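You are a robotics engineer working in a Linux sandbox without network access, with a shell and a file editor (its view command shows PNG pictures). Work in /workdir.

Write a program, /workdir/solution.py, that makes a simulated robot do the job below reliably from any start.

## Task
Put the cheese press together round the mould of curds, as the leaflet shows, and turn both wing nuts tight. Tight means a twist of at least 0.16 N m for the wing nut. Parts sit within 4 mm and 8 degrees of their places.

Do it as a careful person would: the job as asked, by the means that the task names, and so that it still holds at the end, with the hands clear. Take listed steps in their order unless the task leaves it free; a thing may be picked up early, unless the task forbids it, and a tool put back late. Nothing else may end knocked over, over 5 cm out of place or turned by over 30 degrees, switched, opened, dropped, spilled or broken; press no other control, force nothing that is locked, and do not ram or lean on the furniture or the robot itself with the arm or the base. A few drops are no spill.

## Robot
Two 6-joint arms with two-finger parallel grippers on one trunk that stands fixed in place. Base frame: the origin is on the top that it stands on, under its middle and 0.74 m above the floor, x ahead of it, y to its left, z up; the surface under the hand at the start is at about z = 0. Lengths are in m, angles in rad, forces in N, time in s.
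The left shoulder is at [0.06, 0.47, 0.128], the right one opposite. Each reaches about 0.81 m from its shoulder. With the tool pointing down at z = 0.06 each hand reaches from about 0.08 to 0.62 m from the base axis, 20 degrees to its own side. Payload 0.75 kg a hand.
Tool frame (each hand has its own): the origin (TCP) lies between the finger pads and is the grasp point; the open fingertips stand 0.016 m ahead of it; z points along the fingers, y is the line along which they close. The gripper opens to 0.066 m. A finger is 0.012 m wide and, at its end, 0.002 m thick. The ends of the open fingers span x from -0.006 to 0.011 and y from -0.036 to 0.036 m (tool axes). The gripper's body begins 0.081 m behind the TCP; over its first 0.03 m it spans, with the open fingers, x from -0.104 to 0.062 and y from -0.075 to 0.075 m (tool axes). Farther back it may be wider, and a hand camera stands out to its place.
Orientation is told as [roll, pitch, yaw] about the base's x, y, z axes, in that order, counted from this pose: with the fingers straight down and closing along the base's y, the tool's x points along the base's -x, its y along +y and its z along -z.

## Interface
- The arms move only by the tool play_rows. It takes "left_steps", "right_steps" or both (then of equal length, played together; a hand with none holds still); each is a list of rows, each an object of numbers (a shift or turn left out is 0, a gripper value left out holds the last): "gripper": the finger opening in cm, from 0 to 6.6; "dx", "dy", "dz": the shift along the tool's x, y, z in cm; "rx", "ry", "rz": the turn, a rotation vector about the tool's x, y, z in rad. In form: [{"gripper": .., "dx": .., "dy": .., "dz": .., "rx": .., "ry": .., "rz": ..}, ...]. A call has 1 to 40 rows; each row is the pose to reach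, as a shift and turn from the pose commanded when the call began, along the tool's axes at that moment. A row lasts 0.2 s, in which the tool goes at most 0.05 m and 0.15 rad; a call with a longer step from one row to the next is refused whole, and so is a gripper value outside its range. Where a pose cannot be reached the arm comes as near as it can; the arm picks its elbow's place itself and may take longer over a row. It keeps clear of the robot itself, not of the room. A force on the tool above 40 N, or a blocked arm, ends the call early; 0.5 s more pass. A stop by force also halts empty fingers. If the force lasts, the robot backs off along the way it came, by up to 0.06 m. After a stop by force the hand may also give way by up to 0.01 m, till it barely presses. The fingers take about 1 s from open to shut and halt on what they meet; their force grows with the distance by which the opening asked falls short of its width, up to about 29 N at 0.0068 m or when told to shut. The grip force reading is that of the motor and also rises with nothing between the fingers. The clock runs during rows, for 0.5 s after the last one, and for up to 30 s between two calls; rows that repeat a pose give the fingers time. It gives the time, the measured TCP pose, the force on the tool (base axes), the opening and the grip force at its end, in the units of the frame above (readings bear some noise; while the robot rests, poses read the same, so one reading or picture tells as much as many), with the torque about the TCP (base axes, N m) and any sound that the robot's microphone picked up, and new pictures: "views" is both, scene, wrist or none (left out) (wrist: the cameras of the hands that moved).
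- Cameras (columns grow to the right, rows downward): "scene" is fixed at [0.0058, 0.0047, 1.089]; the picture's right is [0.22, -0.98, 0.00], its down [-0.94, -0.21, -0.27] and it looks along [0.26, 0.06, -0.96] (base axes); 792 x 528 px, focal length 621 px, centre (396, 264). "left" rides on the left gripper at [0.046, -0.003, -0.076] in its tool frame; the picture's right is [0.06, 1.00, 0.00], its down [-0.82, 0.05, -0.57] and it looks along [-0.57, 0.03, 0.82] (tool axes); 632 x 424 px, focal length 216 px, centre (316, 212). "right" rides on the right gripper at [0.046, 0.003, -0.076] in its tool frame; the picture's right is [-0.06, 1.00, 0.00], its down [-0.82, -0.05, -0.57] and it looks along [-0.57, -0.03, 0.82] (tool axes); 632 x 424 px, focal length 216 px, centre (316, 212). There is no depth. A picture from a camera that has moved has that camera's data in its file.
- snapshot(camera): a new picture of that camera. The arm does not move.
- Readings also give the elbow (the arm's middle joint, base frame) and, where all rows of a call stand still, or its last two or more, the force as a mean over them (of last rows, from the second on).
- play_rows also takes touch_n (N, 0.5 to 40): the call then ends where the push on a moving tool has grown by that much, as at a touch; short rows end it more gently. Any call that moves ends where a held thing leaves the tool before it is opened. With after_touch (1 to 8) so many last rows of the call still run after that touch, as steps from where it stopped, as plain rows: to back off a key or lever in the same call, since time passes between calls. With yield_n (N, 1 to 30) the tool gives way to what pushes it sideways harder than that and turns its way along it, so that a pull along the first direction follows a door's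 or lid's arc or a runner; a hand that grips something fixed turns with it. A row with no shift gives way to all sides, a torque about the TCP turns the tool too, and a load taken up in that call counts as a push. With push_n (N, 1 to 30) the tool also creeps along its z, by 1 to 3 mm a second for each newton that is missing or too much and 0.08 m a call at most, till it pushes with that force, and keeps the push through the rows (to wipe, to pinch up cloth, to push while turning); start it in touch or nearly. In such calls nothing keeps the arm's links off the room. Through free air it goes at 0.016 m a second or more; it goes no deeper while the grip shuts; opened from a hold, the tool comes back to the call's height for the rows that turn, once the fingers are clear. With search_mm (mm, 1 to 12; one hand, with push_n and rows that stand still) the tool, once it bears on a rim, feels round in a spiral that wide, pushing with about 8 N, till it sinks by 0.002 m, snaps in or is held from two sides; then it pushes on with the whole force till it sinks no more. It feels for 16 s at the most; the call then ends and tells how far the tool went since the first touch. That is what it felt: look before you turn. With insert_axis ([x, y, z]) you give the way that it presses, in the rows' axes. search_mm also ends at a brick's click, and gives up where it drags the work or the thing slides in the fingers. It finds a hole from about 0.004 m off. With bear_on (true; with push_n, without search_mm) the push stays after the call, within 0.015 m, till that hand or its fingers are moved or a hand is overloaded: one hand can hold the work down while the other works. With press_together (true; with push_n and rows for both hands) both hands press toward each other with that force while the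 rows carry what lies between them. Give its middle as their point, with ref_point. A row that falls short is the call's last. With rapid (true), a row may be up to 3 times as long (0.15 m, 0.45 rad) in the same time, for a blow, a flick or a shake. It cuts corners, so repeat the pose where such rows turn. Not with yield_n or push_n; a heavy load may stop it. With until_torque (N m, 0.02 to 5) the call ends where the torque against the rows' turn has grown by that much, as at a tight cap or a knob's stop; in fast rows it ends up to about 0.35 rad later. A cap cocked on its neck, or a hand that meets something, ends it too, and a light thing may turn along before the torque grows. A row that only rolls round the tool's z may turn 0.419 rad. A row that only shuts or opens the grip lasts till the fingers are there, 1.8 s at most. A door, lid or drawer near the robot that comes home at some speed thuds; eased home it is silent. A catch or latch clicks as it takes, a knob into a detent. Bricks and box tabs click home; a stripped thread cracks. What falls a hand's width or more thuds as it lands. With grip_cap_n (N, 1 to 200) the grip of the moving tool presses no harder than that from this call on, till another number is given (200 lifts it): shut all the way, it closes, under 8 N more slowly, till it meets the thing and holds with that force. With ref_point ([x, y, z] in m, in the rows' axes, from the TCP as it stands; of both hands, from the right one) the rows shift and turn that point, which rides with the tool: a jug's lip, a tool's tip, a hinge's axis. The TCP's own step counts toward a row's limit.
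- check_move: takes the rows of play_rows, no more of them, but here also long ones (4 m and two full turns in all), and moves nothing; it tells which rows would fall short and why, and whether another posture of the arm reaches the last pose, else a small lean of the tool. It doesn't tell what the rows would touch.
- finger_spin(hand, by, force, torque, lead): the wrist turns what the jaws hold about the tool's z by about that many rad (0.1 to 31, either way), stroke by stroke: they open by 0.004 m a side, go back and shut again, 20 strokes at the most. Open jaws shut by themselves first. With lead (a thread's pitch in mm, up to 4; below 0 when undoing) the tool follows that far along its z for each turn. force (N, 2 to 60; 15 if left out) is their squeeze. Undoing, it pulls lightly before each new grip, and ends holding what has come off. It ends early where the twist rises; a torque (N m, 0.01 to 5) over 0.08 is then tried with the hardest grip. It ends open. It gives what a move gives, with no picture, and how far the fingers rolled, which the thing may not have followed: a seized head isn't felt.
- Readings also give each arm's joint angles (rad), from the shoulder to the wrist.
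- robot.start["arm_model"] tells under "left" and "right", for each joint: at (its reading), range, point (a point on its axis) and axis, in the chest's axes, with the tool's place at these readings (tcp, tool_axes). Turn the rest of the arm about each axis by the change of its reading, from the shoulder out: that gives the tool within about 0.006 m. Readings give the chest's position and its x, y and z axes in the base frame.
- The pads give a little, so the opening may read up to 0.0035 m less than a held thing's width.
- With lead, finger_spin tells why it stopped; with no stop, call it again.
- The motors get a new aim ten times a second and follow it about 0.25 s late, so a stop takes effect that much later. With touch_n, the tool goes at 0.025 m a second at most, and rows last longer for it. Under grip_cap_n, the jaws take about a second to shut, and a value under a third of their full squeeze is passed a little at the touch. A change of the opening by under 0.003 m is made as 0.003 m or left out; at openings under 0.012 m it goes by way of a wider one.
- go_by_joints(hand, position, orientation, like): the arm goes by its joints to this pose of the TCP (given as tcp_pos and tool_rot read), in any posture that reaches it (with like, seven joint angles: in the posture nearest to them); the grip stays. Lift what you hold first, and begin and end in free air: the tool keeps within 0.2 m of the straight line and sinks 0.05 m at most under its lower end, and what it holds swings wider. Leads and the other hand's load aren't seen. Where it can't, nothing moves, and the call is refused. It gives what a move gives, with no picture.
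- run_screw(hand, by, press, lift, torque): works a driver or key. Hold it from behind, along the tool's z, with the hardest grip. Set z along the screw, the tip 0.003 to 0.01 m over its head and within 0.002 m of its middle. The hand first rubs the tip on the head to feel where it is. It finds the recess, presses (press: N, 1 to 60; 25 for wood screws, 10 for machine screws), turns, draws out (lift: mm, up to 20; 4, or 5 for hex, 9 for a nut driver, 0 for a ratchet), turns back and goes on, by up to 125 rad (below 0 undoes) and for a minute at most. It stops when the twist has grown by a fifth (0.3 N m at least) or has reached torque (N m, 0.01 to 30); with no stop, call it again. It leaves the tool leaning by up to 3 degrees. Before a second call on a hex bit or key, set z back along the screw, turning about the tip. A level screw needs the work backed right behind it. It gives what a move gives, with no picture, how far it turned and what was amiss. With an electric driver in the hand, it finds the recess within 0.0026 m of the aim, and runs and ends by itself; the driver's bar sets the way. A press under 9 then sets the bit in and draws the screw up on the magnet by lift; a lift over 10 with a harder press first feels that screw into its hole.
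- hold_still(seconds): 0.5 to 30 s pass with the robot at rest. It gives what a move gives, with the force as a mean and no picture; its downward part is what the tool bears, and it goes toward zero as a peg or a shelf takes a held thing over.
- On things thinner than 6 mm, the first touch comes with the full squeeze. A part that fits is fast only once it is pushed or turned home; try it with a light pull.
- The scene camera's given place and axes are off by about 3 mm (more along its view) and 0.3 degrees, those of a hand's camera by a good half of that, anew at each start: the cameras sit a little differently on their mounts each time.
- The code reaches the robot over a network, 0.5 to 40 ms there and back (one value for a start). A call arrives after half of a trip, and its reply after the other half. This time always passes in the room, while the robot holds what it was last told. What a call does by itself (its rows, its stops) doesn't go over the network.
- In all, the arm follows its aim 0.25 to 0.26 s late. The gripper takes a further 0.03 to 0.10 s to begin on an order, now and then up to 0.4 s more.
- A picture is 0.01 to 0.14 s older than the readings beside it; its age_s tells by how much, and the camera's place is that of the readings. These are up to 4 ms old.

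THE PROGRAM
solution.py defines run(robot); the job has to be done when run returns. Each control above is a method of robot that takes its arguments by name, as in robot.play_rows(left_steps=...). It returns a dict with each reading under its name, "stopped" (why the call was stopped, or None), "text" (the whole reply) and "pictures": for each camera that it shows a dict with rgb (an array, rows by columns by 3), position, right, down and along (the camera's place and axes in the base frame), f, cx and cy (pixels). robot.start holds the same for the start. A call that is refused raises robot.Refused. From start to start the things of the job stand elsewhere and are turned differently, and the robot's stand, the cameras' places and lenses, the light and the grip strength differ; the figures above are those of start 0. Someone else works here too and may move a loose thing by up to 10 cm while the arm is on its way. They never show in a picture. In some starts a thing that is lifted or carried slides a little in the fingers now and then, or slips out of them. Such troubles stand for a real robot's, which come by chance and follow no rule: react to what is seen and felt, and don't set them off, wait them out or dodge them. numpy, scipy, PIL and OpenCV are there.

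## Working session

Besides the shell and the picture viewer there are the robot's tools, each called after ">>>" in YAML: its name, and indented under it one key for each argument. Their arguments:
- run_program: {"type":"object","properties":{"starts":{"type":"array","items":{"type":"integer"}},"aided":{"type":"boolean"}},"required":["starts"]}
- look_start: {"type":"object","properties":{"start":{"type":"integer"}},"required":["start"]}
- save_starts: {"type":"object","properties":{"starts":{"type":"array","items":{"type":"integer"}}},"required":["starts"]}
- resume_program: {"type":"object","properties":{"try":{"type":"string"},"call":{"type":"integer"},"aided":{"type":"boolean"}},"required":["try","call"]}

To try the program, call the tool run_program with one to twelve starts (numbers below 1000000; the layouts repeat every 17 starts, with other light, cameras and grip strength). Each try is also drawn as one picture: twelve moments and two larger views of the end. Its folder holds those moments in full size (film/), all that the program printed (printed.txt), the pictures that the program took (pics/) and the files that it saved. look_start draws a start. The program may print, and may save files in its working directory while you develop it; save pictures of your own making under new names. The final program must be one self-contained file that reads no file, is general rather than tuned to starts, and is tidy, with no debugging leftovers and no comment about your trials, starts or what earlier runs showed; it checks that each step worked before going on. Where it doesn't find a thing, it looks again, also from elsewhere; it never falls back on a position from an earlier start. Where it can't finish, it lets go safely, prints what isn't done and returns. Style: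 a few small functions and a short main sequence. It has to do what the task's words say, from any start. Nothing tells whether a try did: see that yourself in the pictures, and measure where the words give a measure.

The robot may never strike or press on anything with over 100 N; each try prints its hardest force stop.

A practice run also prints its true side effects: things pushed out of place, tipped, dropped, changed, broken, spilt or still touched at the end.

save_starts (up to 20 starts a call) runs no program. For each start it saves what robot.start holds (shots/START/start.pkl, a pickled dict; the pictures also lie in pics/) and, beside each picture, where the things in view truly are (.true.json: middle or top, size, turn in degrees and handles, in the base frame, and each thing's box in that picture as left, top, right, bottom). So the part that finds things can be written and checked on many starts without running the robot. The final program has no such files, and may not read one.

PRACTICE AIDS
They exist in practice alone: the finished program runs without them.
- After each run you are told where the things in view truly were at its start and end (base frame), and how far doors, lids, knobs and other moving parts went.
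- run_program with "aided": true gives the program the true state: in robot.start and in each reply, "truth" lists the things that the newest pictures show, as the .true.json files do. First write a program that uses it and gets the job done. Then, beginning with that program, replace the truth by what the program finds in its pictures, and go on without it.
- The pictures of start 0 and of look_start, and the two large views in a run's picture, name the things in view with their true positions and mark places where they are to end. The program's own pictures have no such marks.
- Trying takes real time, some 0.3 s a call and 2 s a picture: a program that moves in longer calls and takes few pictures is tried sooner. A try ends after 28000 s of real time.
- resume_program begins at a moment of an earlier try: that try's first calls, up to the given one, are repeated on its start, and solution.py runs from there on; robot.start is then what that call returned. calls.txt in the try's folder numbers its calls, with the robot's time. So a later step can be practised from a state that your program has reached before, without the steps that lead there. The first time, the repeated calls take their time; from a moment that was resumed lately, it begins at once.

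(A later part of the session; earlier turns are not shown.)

```bash
cd /workdir && cat src/c_sight.py src/d_arm.py
```

```text
# ---------------------------------------------------------------- pictures

def sample(image, pixels):
    pixels = pixels.astype(np.float32)
    return cv2.remap(image, pixels[..., 0], pixels[..., 1], cv2.INTER_LINEAR, borderMode=cv2.BORDER_REPLICATE)


def camera_pose(picture):
    axes = np.array([picture["right"], picture["down"], picture["along"]], float).T
    return pose(picture["position"], turn(cv2.Rodrigues(axes)[0]))


class Camera:
    """The lens of a picture at pose T, and the things in front of it, posed relative to it."""

    def __init__(self, picture, T, front=()):
        self.T, self.front = T, [(shape, inv(T) @ P) for shape, P in front]
        self.f, self.centre = picture["f"], np.array([picture["cx"], picture["cy"]]) - 0.5
        self.size = np.array(np.shape(picture["rgb"])[1::-1])

    def project(self, points):
        local = apply(inv(self.T), points)
        depth = local[..., 2]
        return self.centre + self.f * local[..., :2] / np.maximum(depth, 1e-4)[..., None], depth

    def rays(self, pixels):
        """Directions through pixels, scaled to a depth of one."""
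        flat = (np.asarray(pixels) - self.centre) / self.f
        return np.concatenate([flat, np.ones_like(flat[..., :1])], -1) @ self.T[:3, :3].T

    def shows(self, pixels, border=4):
        return ((pixels > border) & (pixels < self.size - 1 - border)).all(-1)

    def cast(self, pixels, things):
        """The depth and colour of the first solid that each pixel's ray meets."""
        rays = self.rays(pixels)
        depth, colour = np.full(len(rays), np.inf), np.full(len(rays), "table", object)
        for shape, T in things:
            eye, local = apply(inv(T), self.T[:3, 3]), rays @ T[:3, :3]
            for solid in shape:
                if solid.flat:
                    continue
                slope = local @ solid.planes[:, :3].T + 1e-12
                t = -(solid.planes[:, :3] @ eye + solid.planes[:, 3]) / slope
                enter, leave = np.where(slope < 0, t, 0).max(1), np.where(slope > 0, t, 9).min(1)
                hit = (enter < leave) & (enter < depth)
                depth[hit], colour[hit] = enter[hit], solid.colour
        return depth, colour


class View(Camera):
    """A picture with its colours taken relative to the table's."""

    def __init__(self, picture, T=None, front=(), table=None):
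        super().__init__(picture, camera_pose(picture) if T is None else T, front)
        self.image = np.asarray(picture["rgb"], np.float32)
        smooth = cv2.GaussianBlur(self.image, (0, 0), 0.7)
        red, green, blue = cv2.split(np.log(smooth + 8))
        a, b, self.light = red - green, blue - green, smooth.max(2)
        if table is None:
            greenish = (a < -0.12) & (abs(b + 0.2) < 0.25) & (abs(self.light - 150) < 85)
            table = np.median(a[greenish]), np.median(b[greenish])
        self.table, self.a, self.b = table, a - table[0], b - table[1]
        self.maps = {}

    def likeness(self, colour):
        """For each pixel, from 0 to 1, how well it matches a colour."""
        if colour not in self.maps:
            if colour is None:
                like = 0 * self.light
            elif colour == "black":
                like = np.clip((70 - self.light) / 25, 0, 1)
            else:
                a, b, wide_a, wide_b = COLOURS[colour]
                like = np.exp(-0.5 * (((self.a - a) / wide_a) ** 2 + ((self.b - b) / wide_b) ** 2) ** 2)
                like *= np.clip((self.light - 18) / 20, 0, 1)
            self.maps[colour] = like.astype(np.float32)
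        return self.maps[colour]


class Outline:
    """The visible outline of a shape in a view: points on the shape, pixels, normals, colours."""

    def __init__(self, view, shape, T, others=(), spacing=3.0):
        pieces = [self.trace(view, solid, T, spacing) for solid in shape]
        pieces = [piece for piece in pieces if piece] or [(np.zeros((0, 3)), np.zeros((0, 2)), [], [])]
        points, normals, colours, flats = (np.concatenate(column) for column in zip(*pieces))
        pixels, depth = view.project(apply(T, points))
        seen = view.shows(pixels)
        behind, beyond = view.cast(pixels + normals, [(shape, T)])
        seen &= (behind > depth - 2.5 * MM) & ((beyond != colours) | (behind > depth + 4 * MM) | (flats != 0))
        others = [(hider, view.T @ P) for hider, P in view.front] + list(others)
        for offset in (-2, 3):
            seen &= view.cast(pixels + offset * normals, others)[0] > depth - 3 * MM
        self.points, self.pixels = points[seen], pixels[seen]
        self.colours = colours[seen]
        self.normals = normals[seen] * np.where(flats[seen] == HOLE, -1, 1)[:, None]

    @staticmethod
    def trace(view, solid, T, spacing):
        pixels, depth = view.project(apply(T, solid.corners))
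        if depth.min() < 0.012:
            return None
        order = cv2.convexHull(pixels.astype(np.float32), returnPoints=False).ravel()
        order = np.r_[order, order[0]]
        sides = np.diff(pixels[order], axis=0)
        lengths = norm(sides, axis=1) + 1e-9
        n = int(np.clip(lengths.sum() / spacing, 6, 160))
        at = np.interp((np.arange(n) + 0.5) / n * lengths.sum(), np.r_[0, lengths.cumsum()], np.arange(len(order)))
        k, share = at.astype(int), at % 1
        a, b = order[k], order[k + 1]
        share = (share * depth[a] / (share * depth[a] + (1 - share) * depth[b]))[:, None]
        normals = sides[k][:, ::-1] * [1, -1] / lengths[k, None]
        points = solid.corners[a] * (1 - share) + solid.corners[b] * share
        return points, normals, np.full(n, solid.colour, object), np.full(n, solid.flat)

    def along(self, view, pixels):
        """How well pixels (one row for each outline point) match that point's colour."""
        like = np.zeros(pixels.shape[:2], np.float32)
        for colour in set(self.colours):
            rows = self.colours == colour
            like[rows] = sample(view.likeness(colour), pixels[rows])
        return like

    def scan(self, view, reach):
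        """Steps along each normal, the picture's slope there and, at its peaks, how much each looks like the edge."""
        steps = np.arange(-reach - 2.5, reach + 2.6, 0.5)
        line = self.pixels[:, None] + steps[:, None] * self.normals[:, None]
        side = self.normals[:, None, ::-1] * [1, -1]
        profile = sum(sample(view.image, line + k * side) for k in (-1, 0, 1)) / 3
        slope = norm(gaussian_filter1d(profile, 1.2, axis=1, order=1), axis=2)
        like = self.along(view, line)
        inside, outside = np.roll(like, 4, 1), np.roll(like, -4, 1)
        trust = np.clip(0.2 + 0.2 * inside + inside - outside, 0.02, 1)
        shiny = np.isin(self.colours, [None, "steel"])
        trust[shiny] = 0.4 + 0.3 * trust[shiny] * (self.colours[shiny] == "steel")[:, None]
        trust *= np.clip(slope / 6, 0, 1)
        peak = (slope >= np.roll(slope, 1, 1)) & (slope > np.roll(slope, -1, 1)) & (abs(steps) <= reach)
        return steps, slope, peak * trust

    def edges(self, view, reach):
        """How far along each normal the picture's edge lies, and how much to trust it."""
        steps, slope, trust = self.scan(view, reach)
        best = (trust * slope ** 0.5 * np.exp(-0.5 * (steps / reach) ** 2)).argmax(1).clip(1, len(steps) - 2)
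        rows = np.arange(len(best))
        before, at, after = (slope[rows, best + k] for k in (-1, 0, 1))
        fine = np.clip(0.5 * (before - after) / np.minimum(before - 2 * at + after, -1e-6), -1, 1)
        return steps[best] + fine / 2, trust[rows, best]

    def linearise(self, view, T):
        """How far the outline has shifted along its normals, and how that changes with the shape's and the camera's pose."""
        points = apply(T, self.points)
        pixels, depth = view.project(points)
        flat = (pixels - view.centre) / view.f
        pull = np.c_[self.normals, -(self.normals * flat).sum(1)] * (view.f / depth)[:, None] @ view.T[:3, :3].T
        slopes = np.c_[pull, np.cross(points - T[:3, 3], pull), -pull, np.cross(pull, points - view.T[:3, 3])]
        return ((pixels - self.pixels) * self.normals).sum(1), slopes


class Fit:
    """A shape at a pose that may be off by spread (three shifts, three turns).

    Once refined, count is how many points of its outline were in view, support the share of them
    that lay on edges, grip that share among the points that fix it in its weakest level direction,
    and information what the pictures alone say about the pose.
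    """

    def __init__(self, shape, T, spread):
        self.shape, self.T, self.spread = shape, T, spread
        self.count, self.support, self.weakest, self.information = 0, 0.0, 0.0, np.zeros((6, 6))


def refine(views, fits, others=(), reaches=(2.5, 2, 1.5), shake=(1e-6,) * 6):
    """Moves the fits, and the cameras within shake, till all outlines lie on the pictures' edges."""
    items = [*fits, *views]
    guesses = [item.T for item in items]
    prior = np.diag(1 / np.concatenate([fit.spread for fit in fits] + [shake] * len(views)) ** 2)
    slot = dict(zip(items, np.arange(len(prior)).reshape(-1, 6)))
    for reach in reaches:
        outlines = [(fit, view, Outline(view, fit.shape, fit.T, [*others, *((f.shape, f.T) for f in fits if f is not fit)]))
                    for fit in fits for view in views]
        outlines = [(fit, view, line, *line.edges(view, reach)) for fit, view, line in outlines if len(line.points) > 3]
        for _ in range(4):
            information, pull, hits = 0 * prior, np.zeros(len(prior)), {fit: [] for fit in fits}
            for fit, view, line, offsets, trust in outlines:
                shift, slopes = line.linearise(view, fit.T)
                miss, both = offsets - shift, np.r_[slot[fit], slot[view]]
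                weight = trust / (1 + (miss / max(0.5, reach / 4)) ** 2) / 0.4 ** 2
                information[np.ix_(both, both)] += slopes.T @ (slopes * weight[:, None])
                pull[both] += slopes.T @ (weight * miss)
                hits[fit].append(np.c_[(abs(miss) < 1) * np.clip(trust / 0.35, 0, 1), slopes[:, :2]])
            pull += prior @ np.concatenate([change(item.T, guess) for item, guess in zip(items, guesses)])
            for item, step in zip(items, np.linalg.solve(information + prior, pull).reshape(-1, 6)):
                item.T = moved(item.T, step[:3], step[3:])
    for fit in fits:
        hit, level = np.split(np.vstack(hits[fit] or [np.zeros((0, 3))]), [1], axis=1)
        level = abs(level / (norm(level, axis=1, keepdims=True) + 1e-9) @ ring(1, 0)[:12, :2].T) ** 4
        fit.count, fit.support = len(hit), hit.sum() / max(len(hit), 6)
        fit.weakest = ((hit * level).sum(0) / np.maximum(level.sum(0), 1)).min()
        fit.information = information[np.ix_(slot[fit], slot[fit])]
    return fits[0]


def best_shift(view, shape, T, reach, others=()):
    """The shift in the picture, up to reach pixels, that lays the outline best on its colours."""
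    outline = Outline(view, shape, T, others, spacing=5)
    if len(outline.points) < 6:
        return np.zeros(2)
    steps = np.linspace(-reach, reach, 2 * min(int(reach), 22) + 1)
    shifts = np.array(list(itertools.product(steps, steps)))
    band = 1.5 + steps[1] - steps[0]
    inside, outside = (outline.along(view, (outline.pixels + k * outline.normals)[:, None] + shifts)
                       for k in (-band, band))
    return shifts[((inside - outside).mean(0) - 0.03 * (norm(shifts, axis=1) / reach) ** 2).argmax()]


def search(views, fit, others=(), reach=9):
    """Moves a fit to where, among many poses within its spread, most of its outline meets edges."""
    lines = [(view, Outline(view, fit.shape, fit.T, others)) for view in views]
    lines = [(view, line) for view, line in lines if len(line.points) > 3]
    if not lines:
        return
    peaks = np.vstack([line.scan(view, reach)[2] for view, line in lines]) ** 0.5
    slopes = np.vstack([line.linearise(view, fit.T)[1][:, :6] for view, line in lines]) * fit.spread
    steps, rows = np.arange(peaks.shape[1]), np.arange(len(peaks))
    random, best = np.random.default_rng(0), np.zeros((1, 6))
    for blur in (4, 2.8, 2, 1.6, 1.3, 1, 0.8, 0.7, 0.6):
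        worth = (peaks[:, None] * np.exp(-0.5 * ((steps[:, None] - steps) / 2 / min(blur, 1.6)) ** 2).astype(np.float32)).max(2)
        scatter = np.linalg.cholesky(inv(np.eye(6) + 3 * slopes.T @ slopes / len(rows) / blur ** 2))
        tried = np.vstack([best, best[random.integers(len(best), size=1200)] + random.normal(size=(1200, 6)) @ scatter.T])
        at = np.clip(np.rint(2 * tried @ slopes.T + steps.mean()), 0, steps[-1]).astype(int)
        best = tried[np.argsort(0.002 * (tried ** 2).sum(1) - worth[rows, at].mean(1))[:int(40 * blur)]]
    fit.T = moved(fit.T, *np.split(best[0] * fit.spread, 2))


def locate(view, shape, T, spread, reach, others=(), slide=False):
    """Fits a shape whose place in the picture may be off by up to reach pixels; with slide it keeps its height."""
    while reach > 8:
        pixel, depth = view.project(T[:3, 3])
        eye, ray = view.T[:3, 3], view.rays(pixel + best_shift(view, shape, T, reach, others))
        T = pose(eye + ray * ((T[2, 3] - eye[2]) / ray[2] if slide else depth), T[:3, :3])
        reach /= 4
    fit = Fit(shape, T, spread)
    search([view], fit, others)
    return refine([view], [fit], others)


# ---------------------------------------------------------------- the arms

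UPPER_ARM, FOREARM, HAND = np.array([0.0596, 0.3]), 0.3, 0.1997
JOINT_RANGE = np.array([[-3.0, -1.75, 0.5, -2.6, 0.2, -3.0], [3.0, 1.19, 3.0, 2.6, 2.12, 3.0]])
OPEN = 0.066
PARKED = (0, 0.22, 0.28, 0, 0, 0)
# What calibration finds for an arm, and how far each is expected to lie from its usual value:
# joint offsets, sag of three joints, shift and tilt of the arm's foot, shift and turn of the camera.
USUAL = np.zeros(20)
UNUSUAL = np.r_[0.025, 0.01, 0.01, 0.05, 0.025, 0.05, [0.001] * 3, [2.5 * MM] * 3, [0.005] * 2, [0.8 * MM] * 3, [0.003] * 3]


def read_turn(angles):
    roll, pitch, yaw = angles
    return turn(Z * yaw) @ turn(Y * pitch) @ turn(X * roll) @ DOWN


def turn_angles(R):
    R = R @ DOWN
    return [float(a) for a in (np.arctan2(R[2, 1], R[2, 2]), -np.arcsin(R[2, 0]), np.arctan2(R[1, 0], R[0, 0]))]


class Arm:
    """One arm: its kinematics as calibrated, its camera, and moves that allow for joint friction."""

    def __init__(self, robot, side):
        self.robot, self.side = robot, side
        self.sign = 1 if side == "left" else -1
        self.senses = np.array([-self.sign, 1, 1, -self.sign, 1, -self.sign])
        start = robot.start
        self.shoulder = np.array(start["arm_model"][side]["point"][1]) + Z * start["chest position"][2]
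        self.lens = start["pictures"][side]
        self.table = View(self.lens).table
        self.other, self.held, self.grasp, self.free_lag = None, None, None, 0.0
        self.take(start)
        self.aim = self.q.copy()
        self.camera = inv(self.forward(self.q)) @ camera_pose(self.lens)
        self.tune(USUAL)

    def tune(self, values):
        self.offset, self.sag, shift, tilt, camera = np.split(values, [6, 9, 12, 14])
        self.foot = pose(self.shoulder + shift, turn([*tilt, 0])) @ pose(-self.shoulder)
        self.mount = moved(self.camera, camera[:3], camera[3:])

    # kinematics

    def forward(self, q):
        R = turn(Z * q[0])
        elbow = self.shoulder + R @ turn(Y * q[1]) @ [UPPER_ARM[0], 0, UPPER_ARM[1]]
        R = R @ turn(Y * (q[1] + q[2]))
        wrist = elbow + FOREARM * R[:, 2]
        R = R @ turn(Z * q[3]) @ turn(Y * q[4]) @ turn(Z * q[5])
        return pose(wrist + HAND * R[:, 2], R)

    def slopes(self, q):
        T = self.forward(q)
        return np.array([change(T, self.forward(q + step)) for step in 1e-5 * np.eye(6)]).T / 1e-5

    def inverse(self, T):
        """The elbow-up joint angles for a pose; beyond its reach the elbow comes out straight."""
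        wrist = T[:3, 3] - HAND * T[:3, 2] - self.shoulder
        upper, kink = norm(UPPER_ARM), np.arctan2(*UPPER_ARM)
        bend = np.arccos(np.clip((wrist @ wrist - upper ** 2 - FOREARM ** 2) / (2 * upper * FOREARM), -1, 1))
        rise = np.arctan2(norm(wrist[:2]), wrist[2]) - np.arctan2(FOREARM * np.sin(bend), upper + FOREARM * np.cos(bend))
        R = turn(-Y * (rise + bend)) @ turn(-Z * bearing(wrist)) @ T[:3, :3]
        return np.array([bearing(wrist), rise - kink, bend + kink, np.arctan2(R[1, 2], R[0, 2]),
                         np.arccos(np.clip(R[2, 2], -1, 1)), np.arctan2(R[2, 1], -R[2, 0])])

    def weights(self, q):
        """The torque that weight puts on the shoulder, the elbow and the wrist."""
        upper = UPPER_ARM @ [np.cos(q[1]), np.sin(q[1])]
        fore, hand = FOREARM * np.sin(q[1] + q[2]), HAND * np.sin(q[1] + q[2] + q[4])
        return 9.81 * np.cumsum([0.34 * hand, 1.32 * fore, 2.1 * upper])[::-1]

    def error(self, q):
        """How far the true joint angles lie from the readings: fixed offsets and sag under weight."""
        return self.offset + np.insert(self.sag * self.weights(q), [0, 2, 3], 0)

    def trail(self, q):
        """How far each joint comes to rest from its aim on average, and how far friction adds to that."""
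        shoulder, elbow, wrist = self.weights(q)
        return (np.array([0, 2.5 * shoulder, 2.7 * elbow, 0, 4 * wrist, 0]) * 1e-3,
                np.array([4, 2 + 1.8 * abs(shoulder), 3 + 2.6 * abs(elbow), 2.5, 2.5, 4]) * 1e-3)

    def solve(self, T):
        """The readings at which the hand truly has pose T."""
        true = self.inverse(inv(self.foot) @ T)
        return true - self.error(true - self.error(true))

    def strain(self, T):
        """How awkward a pose is for this arm: small where it is easy, infinite where it is out of reach."""
        q = self.solve(T)
        room = np.minimum(q - JOINT_RANGE[0], JOINT_RANGE[1] - q)
        return np.inf if room.min() < 0 else float((0.12 / (room + 0.1)).sum() + 0.03 * q[5] ** 2)

    def reaches(self, T):
        return self.strain(T) < np.inf

    def body(self, T, gap):
        """Points on the forearm, the hand and what it holds."""
        finger = FINGER_SKIN + Y * gap / 2
        points = [HAND_SKIN, finger, finger * [1, -1, 1]]
        if self.held:
            points.append(apply(self.grasp, self.held.skin))
        q, wrist = self.inverse(T), T[:3, 3] - HAND * T[:3, 2]
        back = turn(Z * q[0]) @ turn(Y * (q[1] + q[2])) @ -Z
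        return np.vstack([apply(T, np.vstack(points)), wrist - 0.045 * Z + np.outer(np.arange(0, FOREARM, 0.02), back)])

    def hand_at(self, q):
        return self.foot @ self.forward(q + self.error(q))

    @property
    def hand(self):
        return self.hand_at(self.q)

    def stance(self, T):
        """A hand pose as bearing, distance and height from the arm's foot, heading, bank and tilt."""
        out = T[:3, 3] - self.shoulder
        R = turn(-Z * bearing(out)) @ T[:3, :3] @ DOWN
        return np.array([bearing(out), norm(out[:2]), T[2, 3], np.arctan2(-R[0, 1], R[1, 1]),
                         np.arcsin(np.clip(R[2, 1], -1, 1)), np.arctan2(R[2, 0], R[2, 2])])

    def posed(self, stance):
        towards, distance, height, heading, bank, tilt = stance
        position = [*self.shoulder[:2] + distance * turn(Z * towards)[:2, 0], height]
        return pose(position, turn(Z * (towards + heading)) @ turn(X * bank) @ turn(-Y * tilt) @ DOWN)

    def sweep(self, A, B):
        """The poses after A up to B, along an arc round the arm's foot."""
        a, b = self.stance(A), self.stance(B)
        n = int(np.ceil(max(norm((b - a)[:3] * [max(a[1], b[1]), 1, 1]) / 0.03, abs(b - a)[[0, 3, 4, 5]].sum() / 0.11, 1)))
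        return [self.posed(a + (b - a) * k / n) for k in range(1, n + 1)]

    # readings and pictures

    def take(self, reply):
        """Takes in the readings; the joint angles are sharpened by the pose, which has other noise."""
        side = self.side
        T = pose(reply[side + "_tcp_pos"], read_turn(reply[side + "_tool_rot"]))
        q = np.delete(reply[side + "_joint angles"], 2) * self.senses
        weight = 1 / np.repeat([0.15 * MM, 1.2e-3, 0.5e-3], [3, 3, 6])
        slopes = np.vstack([self.slopes(q), np.eye(6)]) * weight[:, None]
        self.q = q + np.linalg.lstsq(slopes, np.r_[change(self.forward(q), T), [0] * 6] * weight)[0]
        self.gap = reply[side + "_finger_gap"]
        self.force, self.torque = np.array(reply[side + "_ft_force"]), np.array(reply[side + "_torque"])

    def fingers(self, hand):
        return [(shape, hand @ pose(Y * side * self.gap / 2)) for side, shape in FINGERS.items()]

    def picture(self):
        return self.robot.snapshot(camera=self.side)["pictures"][self.side]

    def hiders(self, hand):
        """What of the robot stands in the camera's way: these fingers and the other hand."""
        return [*self.fingers(hand), *self.other.fingers(self.other.hand), (HAND_SHAPE, self.other.hand)]

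    def look(self):
        return View(self.picture(), self.hand @ self.mount, self.hiders(self.hand), self.table)

    # calibration

    def find_mount(self, pictures):
        """Corrects the camera's place on the hand by where the open fingertips show."""
        tips = [finger(side, 11, OPEN / MM) for side in (1, -1)]
        spread = [3 * MM] * 3 + [0.2 * DEG] * 3
        fits = [refine([View(p, self.camera, table=self.table)], [Fit(tips, np.eye(4), spread)], reaches=(12, 8, 4, 2.5, 2))
                for p in pictures]
        shift = np.median([change(np.eye(4), fit.T) for fit in fits], axis=0)
        self.camera = inv(moved(np.eye(4), shift[:3], shift[3:])) @ self.camera
        self.tune(USUAL)

    # moves

    def reset(self, T):
        """Goes to T through free air by the joints, which makes the robot's aim known."""
        aim = self.solve(T)
        goal = self.forward(aim)
        self.take(self.robot.go_by_joints(hand=self.side, position=goal[:3, 3].tolist(),
                                          orientation=turn_angles(goal[:3, :3])))
        self.aim = aim

    def play(self, aims, gap=None, **options):
        """Plays rows through the given joint aims."""
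        for first in range(0, len(aims), 40):
            back, rows = inv(self.forward(self.aim)), []
            for aim in aims[first:first + 40]:
                step = back @ self.forward(aim)
                values = np.r_[step[:3, 3] * 100, turn_vector(step[:3, :3])].tolist()
                rows.append(dict(zip(("dx", "dy", "dz", "rx", "ry", "rz"), values)))
                if gap is not None:
                    rows[-1]["gripper"] = float(gap * 100)
            reply = self.robot.play_rows(**{self.side + "_steps": rows}, **options)
            self.take(reply)
            self.aim = aim
            if reply["stopped"]:
                self.aim = self.q.copy()
                raise Setback("the %s arm was %s" % (self.side, reply["stopped"]))

    def follow(self, poses, gap=None):
        """Moves the hand through true poses, aiming each joint ahead by as much as it trails."""
        last, aims = self.q, []
        sag, friction = self.trail(last)
        lag = np.clip((self.aim + sag - last) / friction, -1, 1)
        for T in poses:
            q = self.solve(T)
            sag, friction = self.trail(q)
            lag = np.clip(lag + (q - last) / 0.003, -1, 1)
            aims.append(q - sag + lag * friction)
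            last = q
        heights = [T[2, 3] for T in [self.hand, *poses]]
        self.play(aims, gap)
        self.free_lag = self.lag if heights[-1] < max(heights[-3:]) - 4 * MM else max(self.lag, -1.5 * MM)

    def go(self, T, step=0.02):
        self.follow(between(self.hand, T, step))

    @property
    def lag(self):
        """How far the hand stays above its aim.  Beyond free_lag it bears on something, with about 0.5 N a mm."""
        return (self.forward(self.q) - self.forward(self.aim))[2, 3]

    def nudge(self, shift, spin=(0, 0, 0)):
        """Moves the aim on from where it is, whatever the hand has made of it."""
        T = self.forward(self.aim)
        self.play([self.inverse(P) for P in between(T, moved(T, shift, spin))])

    def miss(self, T, point):
        """How far a point that rides with the hand lies from where it would be at T, and the turn left."""
        return apply(T, point) - apply(self.hand, point), change(self.hand, T)[3:]

    def correct(self, T, point, gain=(0.8, 0.8, 0.8), extra=(0, 0, 0)):
        shift, spin = self.miss(T, point)
        spin = spin * (0.7 if norm(spin) > 0.5 * DEG else 0)
        self.nudge(shift * gain + extra - np.cross(spin, self.hand[:3, :3] @ point), spin=spin)

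    def settle(self, T, within, point=(0, 0, 0), tries=16):
        """Corrects the aim till a point of the hand lies that near to its place at T (twice that in height)."""
        before = np.full(3, np.inf)
        for _ in range(tries):
            shift, spin = self.miss(T, point)
            off = norm(shift * [1, 1, 0.5])
            if off < within and norm(spin) < 0.5 * DEG + 8 * within:
                break
            stuck = norm(shift - before) < 0.25 * off
            gain = max(0.9, min(0.8 * MM / off, 2)) if stuck else 0.7
            self.correct(T, point, (gain, gain, gain * (abs(shift[2]) > within)))
            before = shift
        say("   settle", _, self.miss(T, point)[0] * 1e3, level=2)

    def sink(self, T, point, step, give=5 * MM, gain=0.7):
        """Lowers a point of the hand to its place at T, in line, unless it bears on something; tells the rest."""
        left = -self.miss(T, point)[0][2]
        while left > 0.4 * MM and self.lag < self.free_lag + give:
            down, before = min(step, max(left, 1 * MM)), left
            self.correct(T, point, (gain, gain, 0), -Z * down)
            left = -self.miss(T, point)[0][2]
            if before - left > 0.7 * down:
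                self.free_lag = max(self.free_lag, self.lag)
            say("   sink", self.miss(T, point)[0] * 1e3, "lag %.1f free %.1f" % (self.lag * 1e3, self.free_lag * 1e3), self.force, level=2)
        return left

    def set_gap(self, gap):
        self.play([self.aim], gap)
        self.play([self.aim] * 2)
```

```bash
cd /workdir && cat src/e_room.py src/f_calibrate.py src/g_survey.py
```

```text
# ---------------------------------------------------------------- the table and what stands on it

class Part:
    """One part of the press.  Once it is fitted, seat is its pose on the base."""

    def __init__(self, kind, T):
        self.kind, self.T, self.seat, self.checked = kind, T, None, False
        self.shape = SHAPES[kind]
        self.skin = skin(self.shape, 0.012)
        self.size = np.ptp(self.skin, axis=0).max()


def outlines(shape, T):
    """Each solid as an upright prism with a rounded rectangle under it: place, turn, half sides, radius, top."""
    for solid in shape:
        if not solid.flat:
            corners = apply(T, solid.corners).astype(np.float32)
            (x, y), (a, b), angle = cv2.minAreaRect(corners[:, :2].copy())
            centre, radius = cv2.minEnclosingCircle(corners[:, :2].copy())
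            round_one = np.pi * radius ** 2 < a * b
            yield (*((*centre, 0, 0, 0, radius) if round_one else (x, y, angle * DEG, a / 2, b / 2, 0)), corners[:, 2].max())


class Obstacles:
    """Things to keep clear of, among them the table and an arm that stands still."""

    def __init__(self, things, table=True, arm=None):
        self.table, self.arm = table, arm and KDTree(arm.body(arm.hand, arm.gap))
        self.prisms = np.array([prism for shape, T in things for prism in outlines(shape, T)], np.float32)

    def distance(self, points):
        low, high = points.min(0), points.max(0)
        x, y, _, a, b, radius, top = self.prisms.T
        span = np.hypot(a, b) + radius + 0.04
        near = (x + span > low[0]) & (x - span < high[0]) & (y + span > low[1]) & (y - span < high[1]) & (top + 0.04 > low[2])
        x, y, angle, a, b, radius, top = self.prisms[near].T
        px, py, pz = points.astype(np.float32).T[..., None]
        cos, sin = np.cos(angle), np.sin(angle)
        u, v = abs((px - x) * cos + (py - y) * sin) - a, abs((py - y) * cos - (px - x) * sin) - b
        aside = np.hypot(u.clip(0), v.clip(0)) - radius
        to_arm = self.arm.query(points[::4], distance_upper_bound=0.08)[0].min() - 0.035 if self.arm else 1
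        return min(np.maximum(aside, pz - top).min(initial=0.04), to_arm, low[2] if self.table else 1)


class Room:
    """The arms, the parts and the fixed things, and ways for the arms between them."""

    def __init__(self, robot):
        self.robot, self.arms = robot, [Arm(robot, side) for side in ("left", "right")]
        self.arms[1].other, self.arms[0].other = self.arms
        self.parts, self.base, self.scene_error = [], None, np.eye(4)
        self.fixed = [(CAMERA_POST, np.eye(4))] + [(ARM_FOOT, pose([*arm.shoulder[:2], 0])) for arm in self.arms]
        self.random = np.random.default_rng(0)

    def things(self, *skip):
        """The parts as shapes and poses, a held one where it is now."""
        for arm in self.arms:
            if arm.held:
                arm.held.T = arm.hand @ arm.grasp
        return [(part.shape, part.T) for part in self.parts if part not in skip]

    def obstacles(self, arm):
        return Obstacles(self.fixed + self.things(arm.held), arm=arm.other)

    def fitted(self):
        return [part for part in self.parts if part.seat is not None]

    def loose(self, kind):
        return [part for part in self.parts if part.kind == kind and part.seat is None]

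    def move_base(self, T):
        for part in self.fitted():
            part.T = T @ part.seat

    def route(self, arm, A, B, gap, tries=150):
        """Poses from A to B that keep the arm and its load clear of everything, or None."""
        obstacles = self.obstacles(arm)
        ends = [(T, 0.7 * obstacles.distance(arm.body(T, gap)) - 2 * MM) for T in (A, B)]

        def clear(T):
            needed = min(margin, *(room + 0.2 * norm(T[:3, 3] - end[:3, 3]) for end, room in ends))
            return obstacles.distance(arm.body(T, gap)) >= needed

        for margin, count in ((0.025, 20), (0.015, tries)):
            for stops in itertools.islice(self.detours(arm, arm.stance(A), arm.stance(B)), count):
                legs = [arm.sweep(P, Q) for P, Q in zip([A] + stops, stops + [B])]
                poses = [T for leg in legs for T in leg + leg[-1:]]
                if (all(map(clear, poses[::-3])) and all(map(arm.reaches, poses)) and all(map(clear, poses))
                        and abs(np.diff([arm.solve(T) for T in [A] + poses], axis=0)).max() < 0.4):
                    return poses
        return None

    def detours(self, arm, a, b):
        """Stops to try on the way between two stances: none, then ever higher ones, then any."""
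        def raised(stance, height, scatter):
            stance = stance + scatter * self.random.normal(size=6) * [0.2, 0.07, 0, 0.7, 0, 0 if arm.held else 0.3]
            stance[1:3] = max(stance[1], 0.2), max(stance[2], height)
            while stance[1] > 0.3 and not arm.reaches(arm.posed(stance)):
                stance[1] -= 0.02
            return arm.posed(stance)

        yield []
        for height in np.arange(0.08, 0.36, 0.04):
            yield [raised(a, height, 0), raised(b, height, 0)]
        while True:
            height = self.random.uniform(0.1, 0.34)
            yield [raised(stance, height, self.random.integers(2)) for stance in (a, a, b, b)][self.random.integers(2):]

    def travel(self, arm, T, gap=None):
        poses = self.route(arm, arm.hand, T, max(arm.gap, gap or 0), 400)
        if poses is None:
            raise Setback("there is no clear way for the %s arm" % arm.side)
        arm.follow(poses, gap)

    def travel_to_any(self, arm, options):
        """Takes an empty hand to the first of these poses that has a clear way; tells whether there was one."""
        for T in options:
            poses = self.route(arm, arm.hand, T, OPEN, 40)
            if poses:
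                arm.follow(poses, OPEN)
                return True
        return False

    def park(self, arm):
        if norm(arm.hand[:3, 3] - arm.posed(PARKED)[:3, 3]) > 0.03:
            self.travel(arm, arm.posed(PARKED), OPEN)


# ---------------------------------------------------------------- calibration

class Calibration:
    """Finds how both arms differ from their readings, and where the base stands, from views of it."""

    def __init__(self, arms, base):
        self.arms, self.first, self.views = arms, base, []
        self.spread = np.r_[5 * MM, 5 * MM, 2 * DEG, UNUSUAL, UNUSUAL]
        self.values = np.zeros(len(self.spread))

    def add(self, arm, view, fit):
        floor = np.diag(np.repeat([0.25 * MM, 0.12 * DEG], 3) ** 2)
        weight = np.linalg.cholesky(inv(inv(fit.information + np.eye(6)) + floor)).T
        self.views.append((arm, arm.q, view.T, fit.T, weight))
        fitted = least_squares(self.misses, self.values, max_nfev=8)
        self.values = fitted.x
        return self.adopt(self.values)

    def adopt(self, values):
        base, *tunings = np.split(values * self.spread, [3, 3 + len(USUAL)])
        for arm, tuning in zip(self.arms, tunings):
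            arm.tune(USUAL + tuning)
        return moved(self.first, [*base[:2], 0], Z * base[2])

    def misses(self, values):
        base, misses = self.adopt(values), [values]
        for arm, q, camera, seen, weight in self.views:
            miss = weight @ change(seen, camera @ inv(arm.hand_at(q) @ arm.mount) @ base)
            misses.append(miss / (1 + miss @ miss / 60) ** 0.25)
        return np.concatenate(misses)


def base_views(room, arm):
    """Endless, widely differing hand poses from which the arm's camera sees the whole base."""
    obstacles, middle = room.obstacles(arm), room.base.T[:3, 3]
        for _ in range(3000):
            stance = arm.stance(pose(middle + room.random.uniform([-0.22, -0.05, 0.2], [0.1, 0.27, 0.3]) * [1, arm.sign, 1]))
            stance[3:] = (0, 1.3, 0, -1.3)[n % 4] + room.random.uniform(-0.6, 0.6), *room.random.uniform([-0.3, -0.1], [0.3, 0.8])
            T = arm.posed(stance)
            x, y, depth = apply(inv(T @ arm.mount), middle + 0.05 * Z)
            if (abs(x) < 0.5 * depth and -0.65 * depth < y < -0.15 * depth and arm.strain(T) < 1.6
                    and obstacles.distance(arm.body(T, OPEN)) >= 0.039):
                yield T
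                break


def calibrate(room):
    """Learns both arms' errors by looking at the base from all round."""
    calibration = Calibration(room.arms, room.base.T)
    for arm in room.arms:
        good = 0
        for T in itertools.islice(base_views(room, arm), 24):
            room.travel(arm, T)
            view, spread, others = arm.look(), [0.02] * 3 + [0.1] * 3, room.things(room.base)
            fit = locate(view, BASE, room.base.T, spread, 40 if good < 3 else 12, others)
            fit = locate(view, BASE, fit.T, spread, 0, others)
            if fit.support > 0.62 and fit.count > 120:
                room.move_base(calibration.add(arm, view, fit))
                good += 1
            if good == 10:
                break
        if good < 5:
            raise Setback("the %s arm could not be calibrated" % arm.side)
        room.park(arm)


# ---------------------------------------------------------------- finding the parts

# Each part's main colour, the height at which it shows, and the size of its patch (mm).
LOOKS = {
    "base": ("wood", 30, 140), "bar": ("wood", 20, 36), "mould": ("white", 60, 100), "dish": ("blue", 15, 110),
    "tray": ("tin", 5, 120), "follower": ("wood", 12, 90), "gauge": ("dark wood", 12, 46), "block": ("dark wood", 30, 48),
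    "spring": ("red", 22, 19), "collar": ("brass", 8, 24), "nut": ("steel", 10, 26),
}
TABLE = np.moveaxis(np.mgrid[-0.12:0.72:0.003, -0.6:0.6:0.003, 0:1][..., 0], 0, -1)
ON_TABLE = np.array([5 * MM, 5 * MM, 0.5 * MM, 0.1 * DEG, 0.1 * DEG, 8 * DEG])
# The ways in which a part may rest on the table, if not just upright.
RESTS = {
    "gauge": [pose([0, 0.026, 0.002])],
    "spring": [np.eye(4), pose([0, 0.015, 0.0095], turn(X * np.pi / 2))],
    "nut": [pose([0, 0.011, 0.0078], turn(X * np.pi / 2)), np.eye(4)],
}
PAIRS = ("spring", "collar", "nut")


def from_above(view, colour, height):
    """How well each spot of a grid over the table, at that height, matches a colour."""
    pixels, depth = view.project(TABLE + height * Z)
    return sample(view.likeness(colour), pixels) * view.shows(pixels) * (depth > 0.05) * (depth < 0.0025 * view.f)


def spots(view, kind, count=8):
    """The places where a patch of the part's colour and size stands out most from the table."""
    colour, height, size = LOOKS[kind]
    like, table = (from_above(view, name, height * MM).astype(np.float32) for name in (colour, "table"))
    inner, outer = (cv2.GaussianBlur(like, (0, 0), size / 3 * share) for share in (0.3, 0.9))
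    patch = (inner - 0.8 * outer) * cv2.GaussianBlur(table, (0, 0), size / 3 + 5)
    peaks = np.argwhere((patch == cv2.dilate(patch, np.ones((9, 9)))) & (patch > 0.01))
    return [TABLE[i, j] for i, j in sorted(peaks, key=lambda ij: -patch[tuple(ij)])[:count]]


def standing_out(view, shape, T, colour, others):
    """How well a shape's picture has that colour, and how much of what surrounds it is table."""
    inside = np.zeros(view.size[::-1], np.uint8)
    for solid in shape:
        pixels, depth = view.project(apply(T, solid.corners))
        if depth.min() > 0.02 and solid.corners[:, 2].min() < 0.03:
            cv2.fillConvexPoly(inside, cv2.convexHull(np.rint(pixels * 8).astype(np.int32)), 1, shift=3)
    width = int(np.clip(0.006 * view.f / view.project(T[:3, 3])[1], 2, 12))
    near, far = (cv2.dilate(inside, cv2.getStructuringElement(cv2.MORPH_ELLIPSE, (k * width + 1,) * 2)) for k in (2, 4))
    rows, columns = np.nonzero(far > near)
    if inside.sum() < 12 or len(rows) < 12:
        return 0.0, 0.0
    free = np.isinf(view.cast(np.c_[columns, rows], others)[0]) * (1 - view.likeness("black")[rows, columns])
    table = (view.likeness("table")[rows, columns] * free).sum() / max(free.sum(), 0.6 * len(rows))
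    return view.likeness(colour)[inside > 0].mean(), table


def sightings(room, view, kind):
    """Where a view shows a part of this kind on a free spot of the table, as (score, pose), the best first."""
    shape, colour, found = SHAPES[kind] + HOLDER * (kind == "gauge"), LOOKS[kind][0], []
    others = room.things()
    taken = Obstacles([thing for thing in room.fixed + others if (thing[0], kind) != (HOLDER, "gauge")], table=False)
    for spot, rest in itertools.product(spots(view, kind), RESTS.get(kind, [np.eye(4)])):
        if taken.distance(spot[None]) > 0:
            yaws = np.arange(0, 1 if kind in ROUND and lean(rest) == 0 else 360, 15) * DEG
            guesses = [upright(spot, yaw) @ rest for yaw in yaws]
            guesses.sort(key=lambda T: -np.prod(standing_out(view, shape, T, colour, ())))
            for T in guesses[:5 if kind == "nut" else 1]:
                reach = min(80, max(shape[0].corners.max() * 0.7, 0.01) * view.f / view.project(spot)[1])
                fit = locate(view, shape, T, ON_TABLE, reach, others, slide=True)
                score = fit.support * fit.weakest * np.prod(standing_out(view, shape, fit.T, colour, others)) ** 0.5
                if fit.support > 0.55 and score > 0.25 and taken.distance(fit.T[None, :3, 3]) > 0:
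                    found.append((score, fit.T))
    return sorted(found, key=lambda sighting: -sighting[0])


def missing(room, kind):
    return 1 + (kind in PAIRS) - sum(part.kind == kind for part in room.parts)


def notice(room, view, kind, ruled_out=()):
    """Adds the missing parts of a kind that a view shows, and returns them."""
    new = []
    for score, T in sightings(room, view, kind) if missing(room, kind) else []:
        if missing(room, kind) and all(norm(T[:2, 3] - P[:2, 3]) > 0.03 for P in [*ruled_out, *(part.T for part in new)]):
            new.append(Part(kind, T))
            room.parts.append(new[-1])
            say("   noticed", kind, T[:3, 3] * 1e3, "lean %.0f score %.2f" % (lean(T) / DEG, score), level=2)
            if kind == "gauge":
                room.fixed = [thing for thing in room.fixed if thing[0] is not HOLDER] + [(HOLDER, T)]
    return new


def find_leaflet(view):
    """The middle of the leaflet's foot: where a wide white band begins behind bare table."""
    white, table = (cv2.blur(from_above(view, name, 0).astype(np.float32), (140, 7)) for name in ("white", "table"))
    score = np.roll(white - table, -4, 0) + np.roll(table, 4, 0)
    return upright(TABLE[np.unravel_index(score.argmax(), score.shape)]), score.max()


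def overview(room):
    """The scene camera's view with both arms out of the way."""
    for arm in room.arms:
        room.park(arm)
    picture = room.robot.snapshot(camera="scene")["pictures"]["scene"]
    return View(picture, room.scene_error @ camera_pose(picture))


def viewpoints(room, arm, point, rises, distances):
    """Clear hand poses from which the camera shows a point, from within these elevations and distances."""
    obstacles = room.obstacles(arm)
    for _ in range(4000):
        side, dip, roll, rise, distance = room.random.uniform(*np.c_[[-np.pi, np.pi], [0.2, 0.62], [-0.4, 0.4], rises, distances])
        R = turn(Z * side) @ turn(Y * (np.pi / 2 + rise)) @ turn(Z * (roll - np.pi / 2))
        T = pose(point - distance * R[:, 2], R @ turn(-X * dip)) @ inv(arm.mount)
        if arm.strain(T) < 2.2 and obstacles.distance(arm.body(T, OPEN)) >= 0.03:
            yield T


def close_look(room, point, distance):
    """A view of a point on the table from above, by whichever arm gets there; None if neither does."""
    for arm in sorted(room.arms, key=lambda arm: norm(arm.shoulder - point)):
        room.park(arm.other)
        poses = itertools.islice(viewpoints(room, arm, point, (0.9, 1.5), (distance, distance + 0.06)), 8)
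        if room.travel_to_any(arm, sorted(poses, key=arm.strain)):
            return arm.look()
    return None


def inspect(room, part):
    """Finds a loose part anew from near by; returns what is found of its kind there."""
    view = close_look(room, part.T[:3, 3], 0.15 + 0.5 * part.size)
    room.parts.remove(part)
    return notice(room, view, part.kind) if view else []


def find(room, kind):
    """The loose parts of a kind, each checked from near by; failing that, the whole table is searched for one."""
    ruled_out, places = [], list(itertools.product((0.02, 0.22, 0.42), (-0.4, -0.14, 0.14, 0.4))) * 2
    for place in [None, None] + places:
        for _ in range(3):
            for part in [part for part in room.loose(kind) if not part.checked]:
                found = inspect(room, part)
                ruled_out += [] if found else [part.T]
                for new in found:
                    new.checked = norm(new.T[:3, 3] - part.T[:3, 3]) < 0.04
        if room.loose(kind):
            return room.loose(kind)
        view = overview(room) if place is None else close_look(room, np.array([*place, 0]), 0.27)
        if view:
            notice(room, view, kind, ruled_out)
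    raise Setback("no %s can be found" % kind)
```

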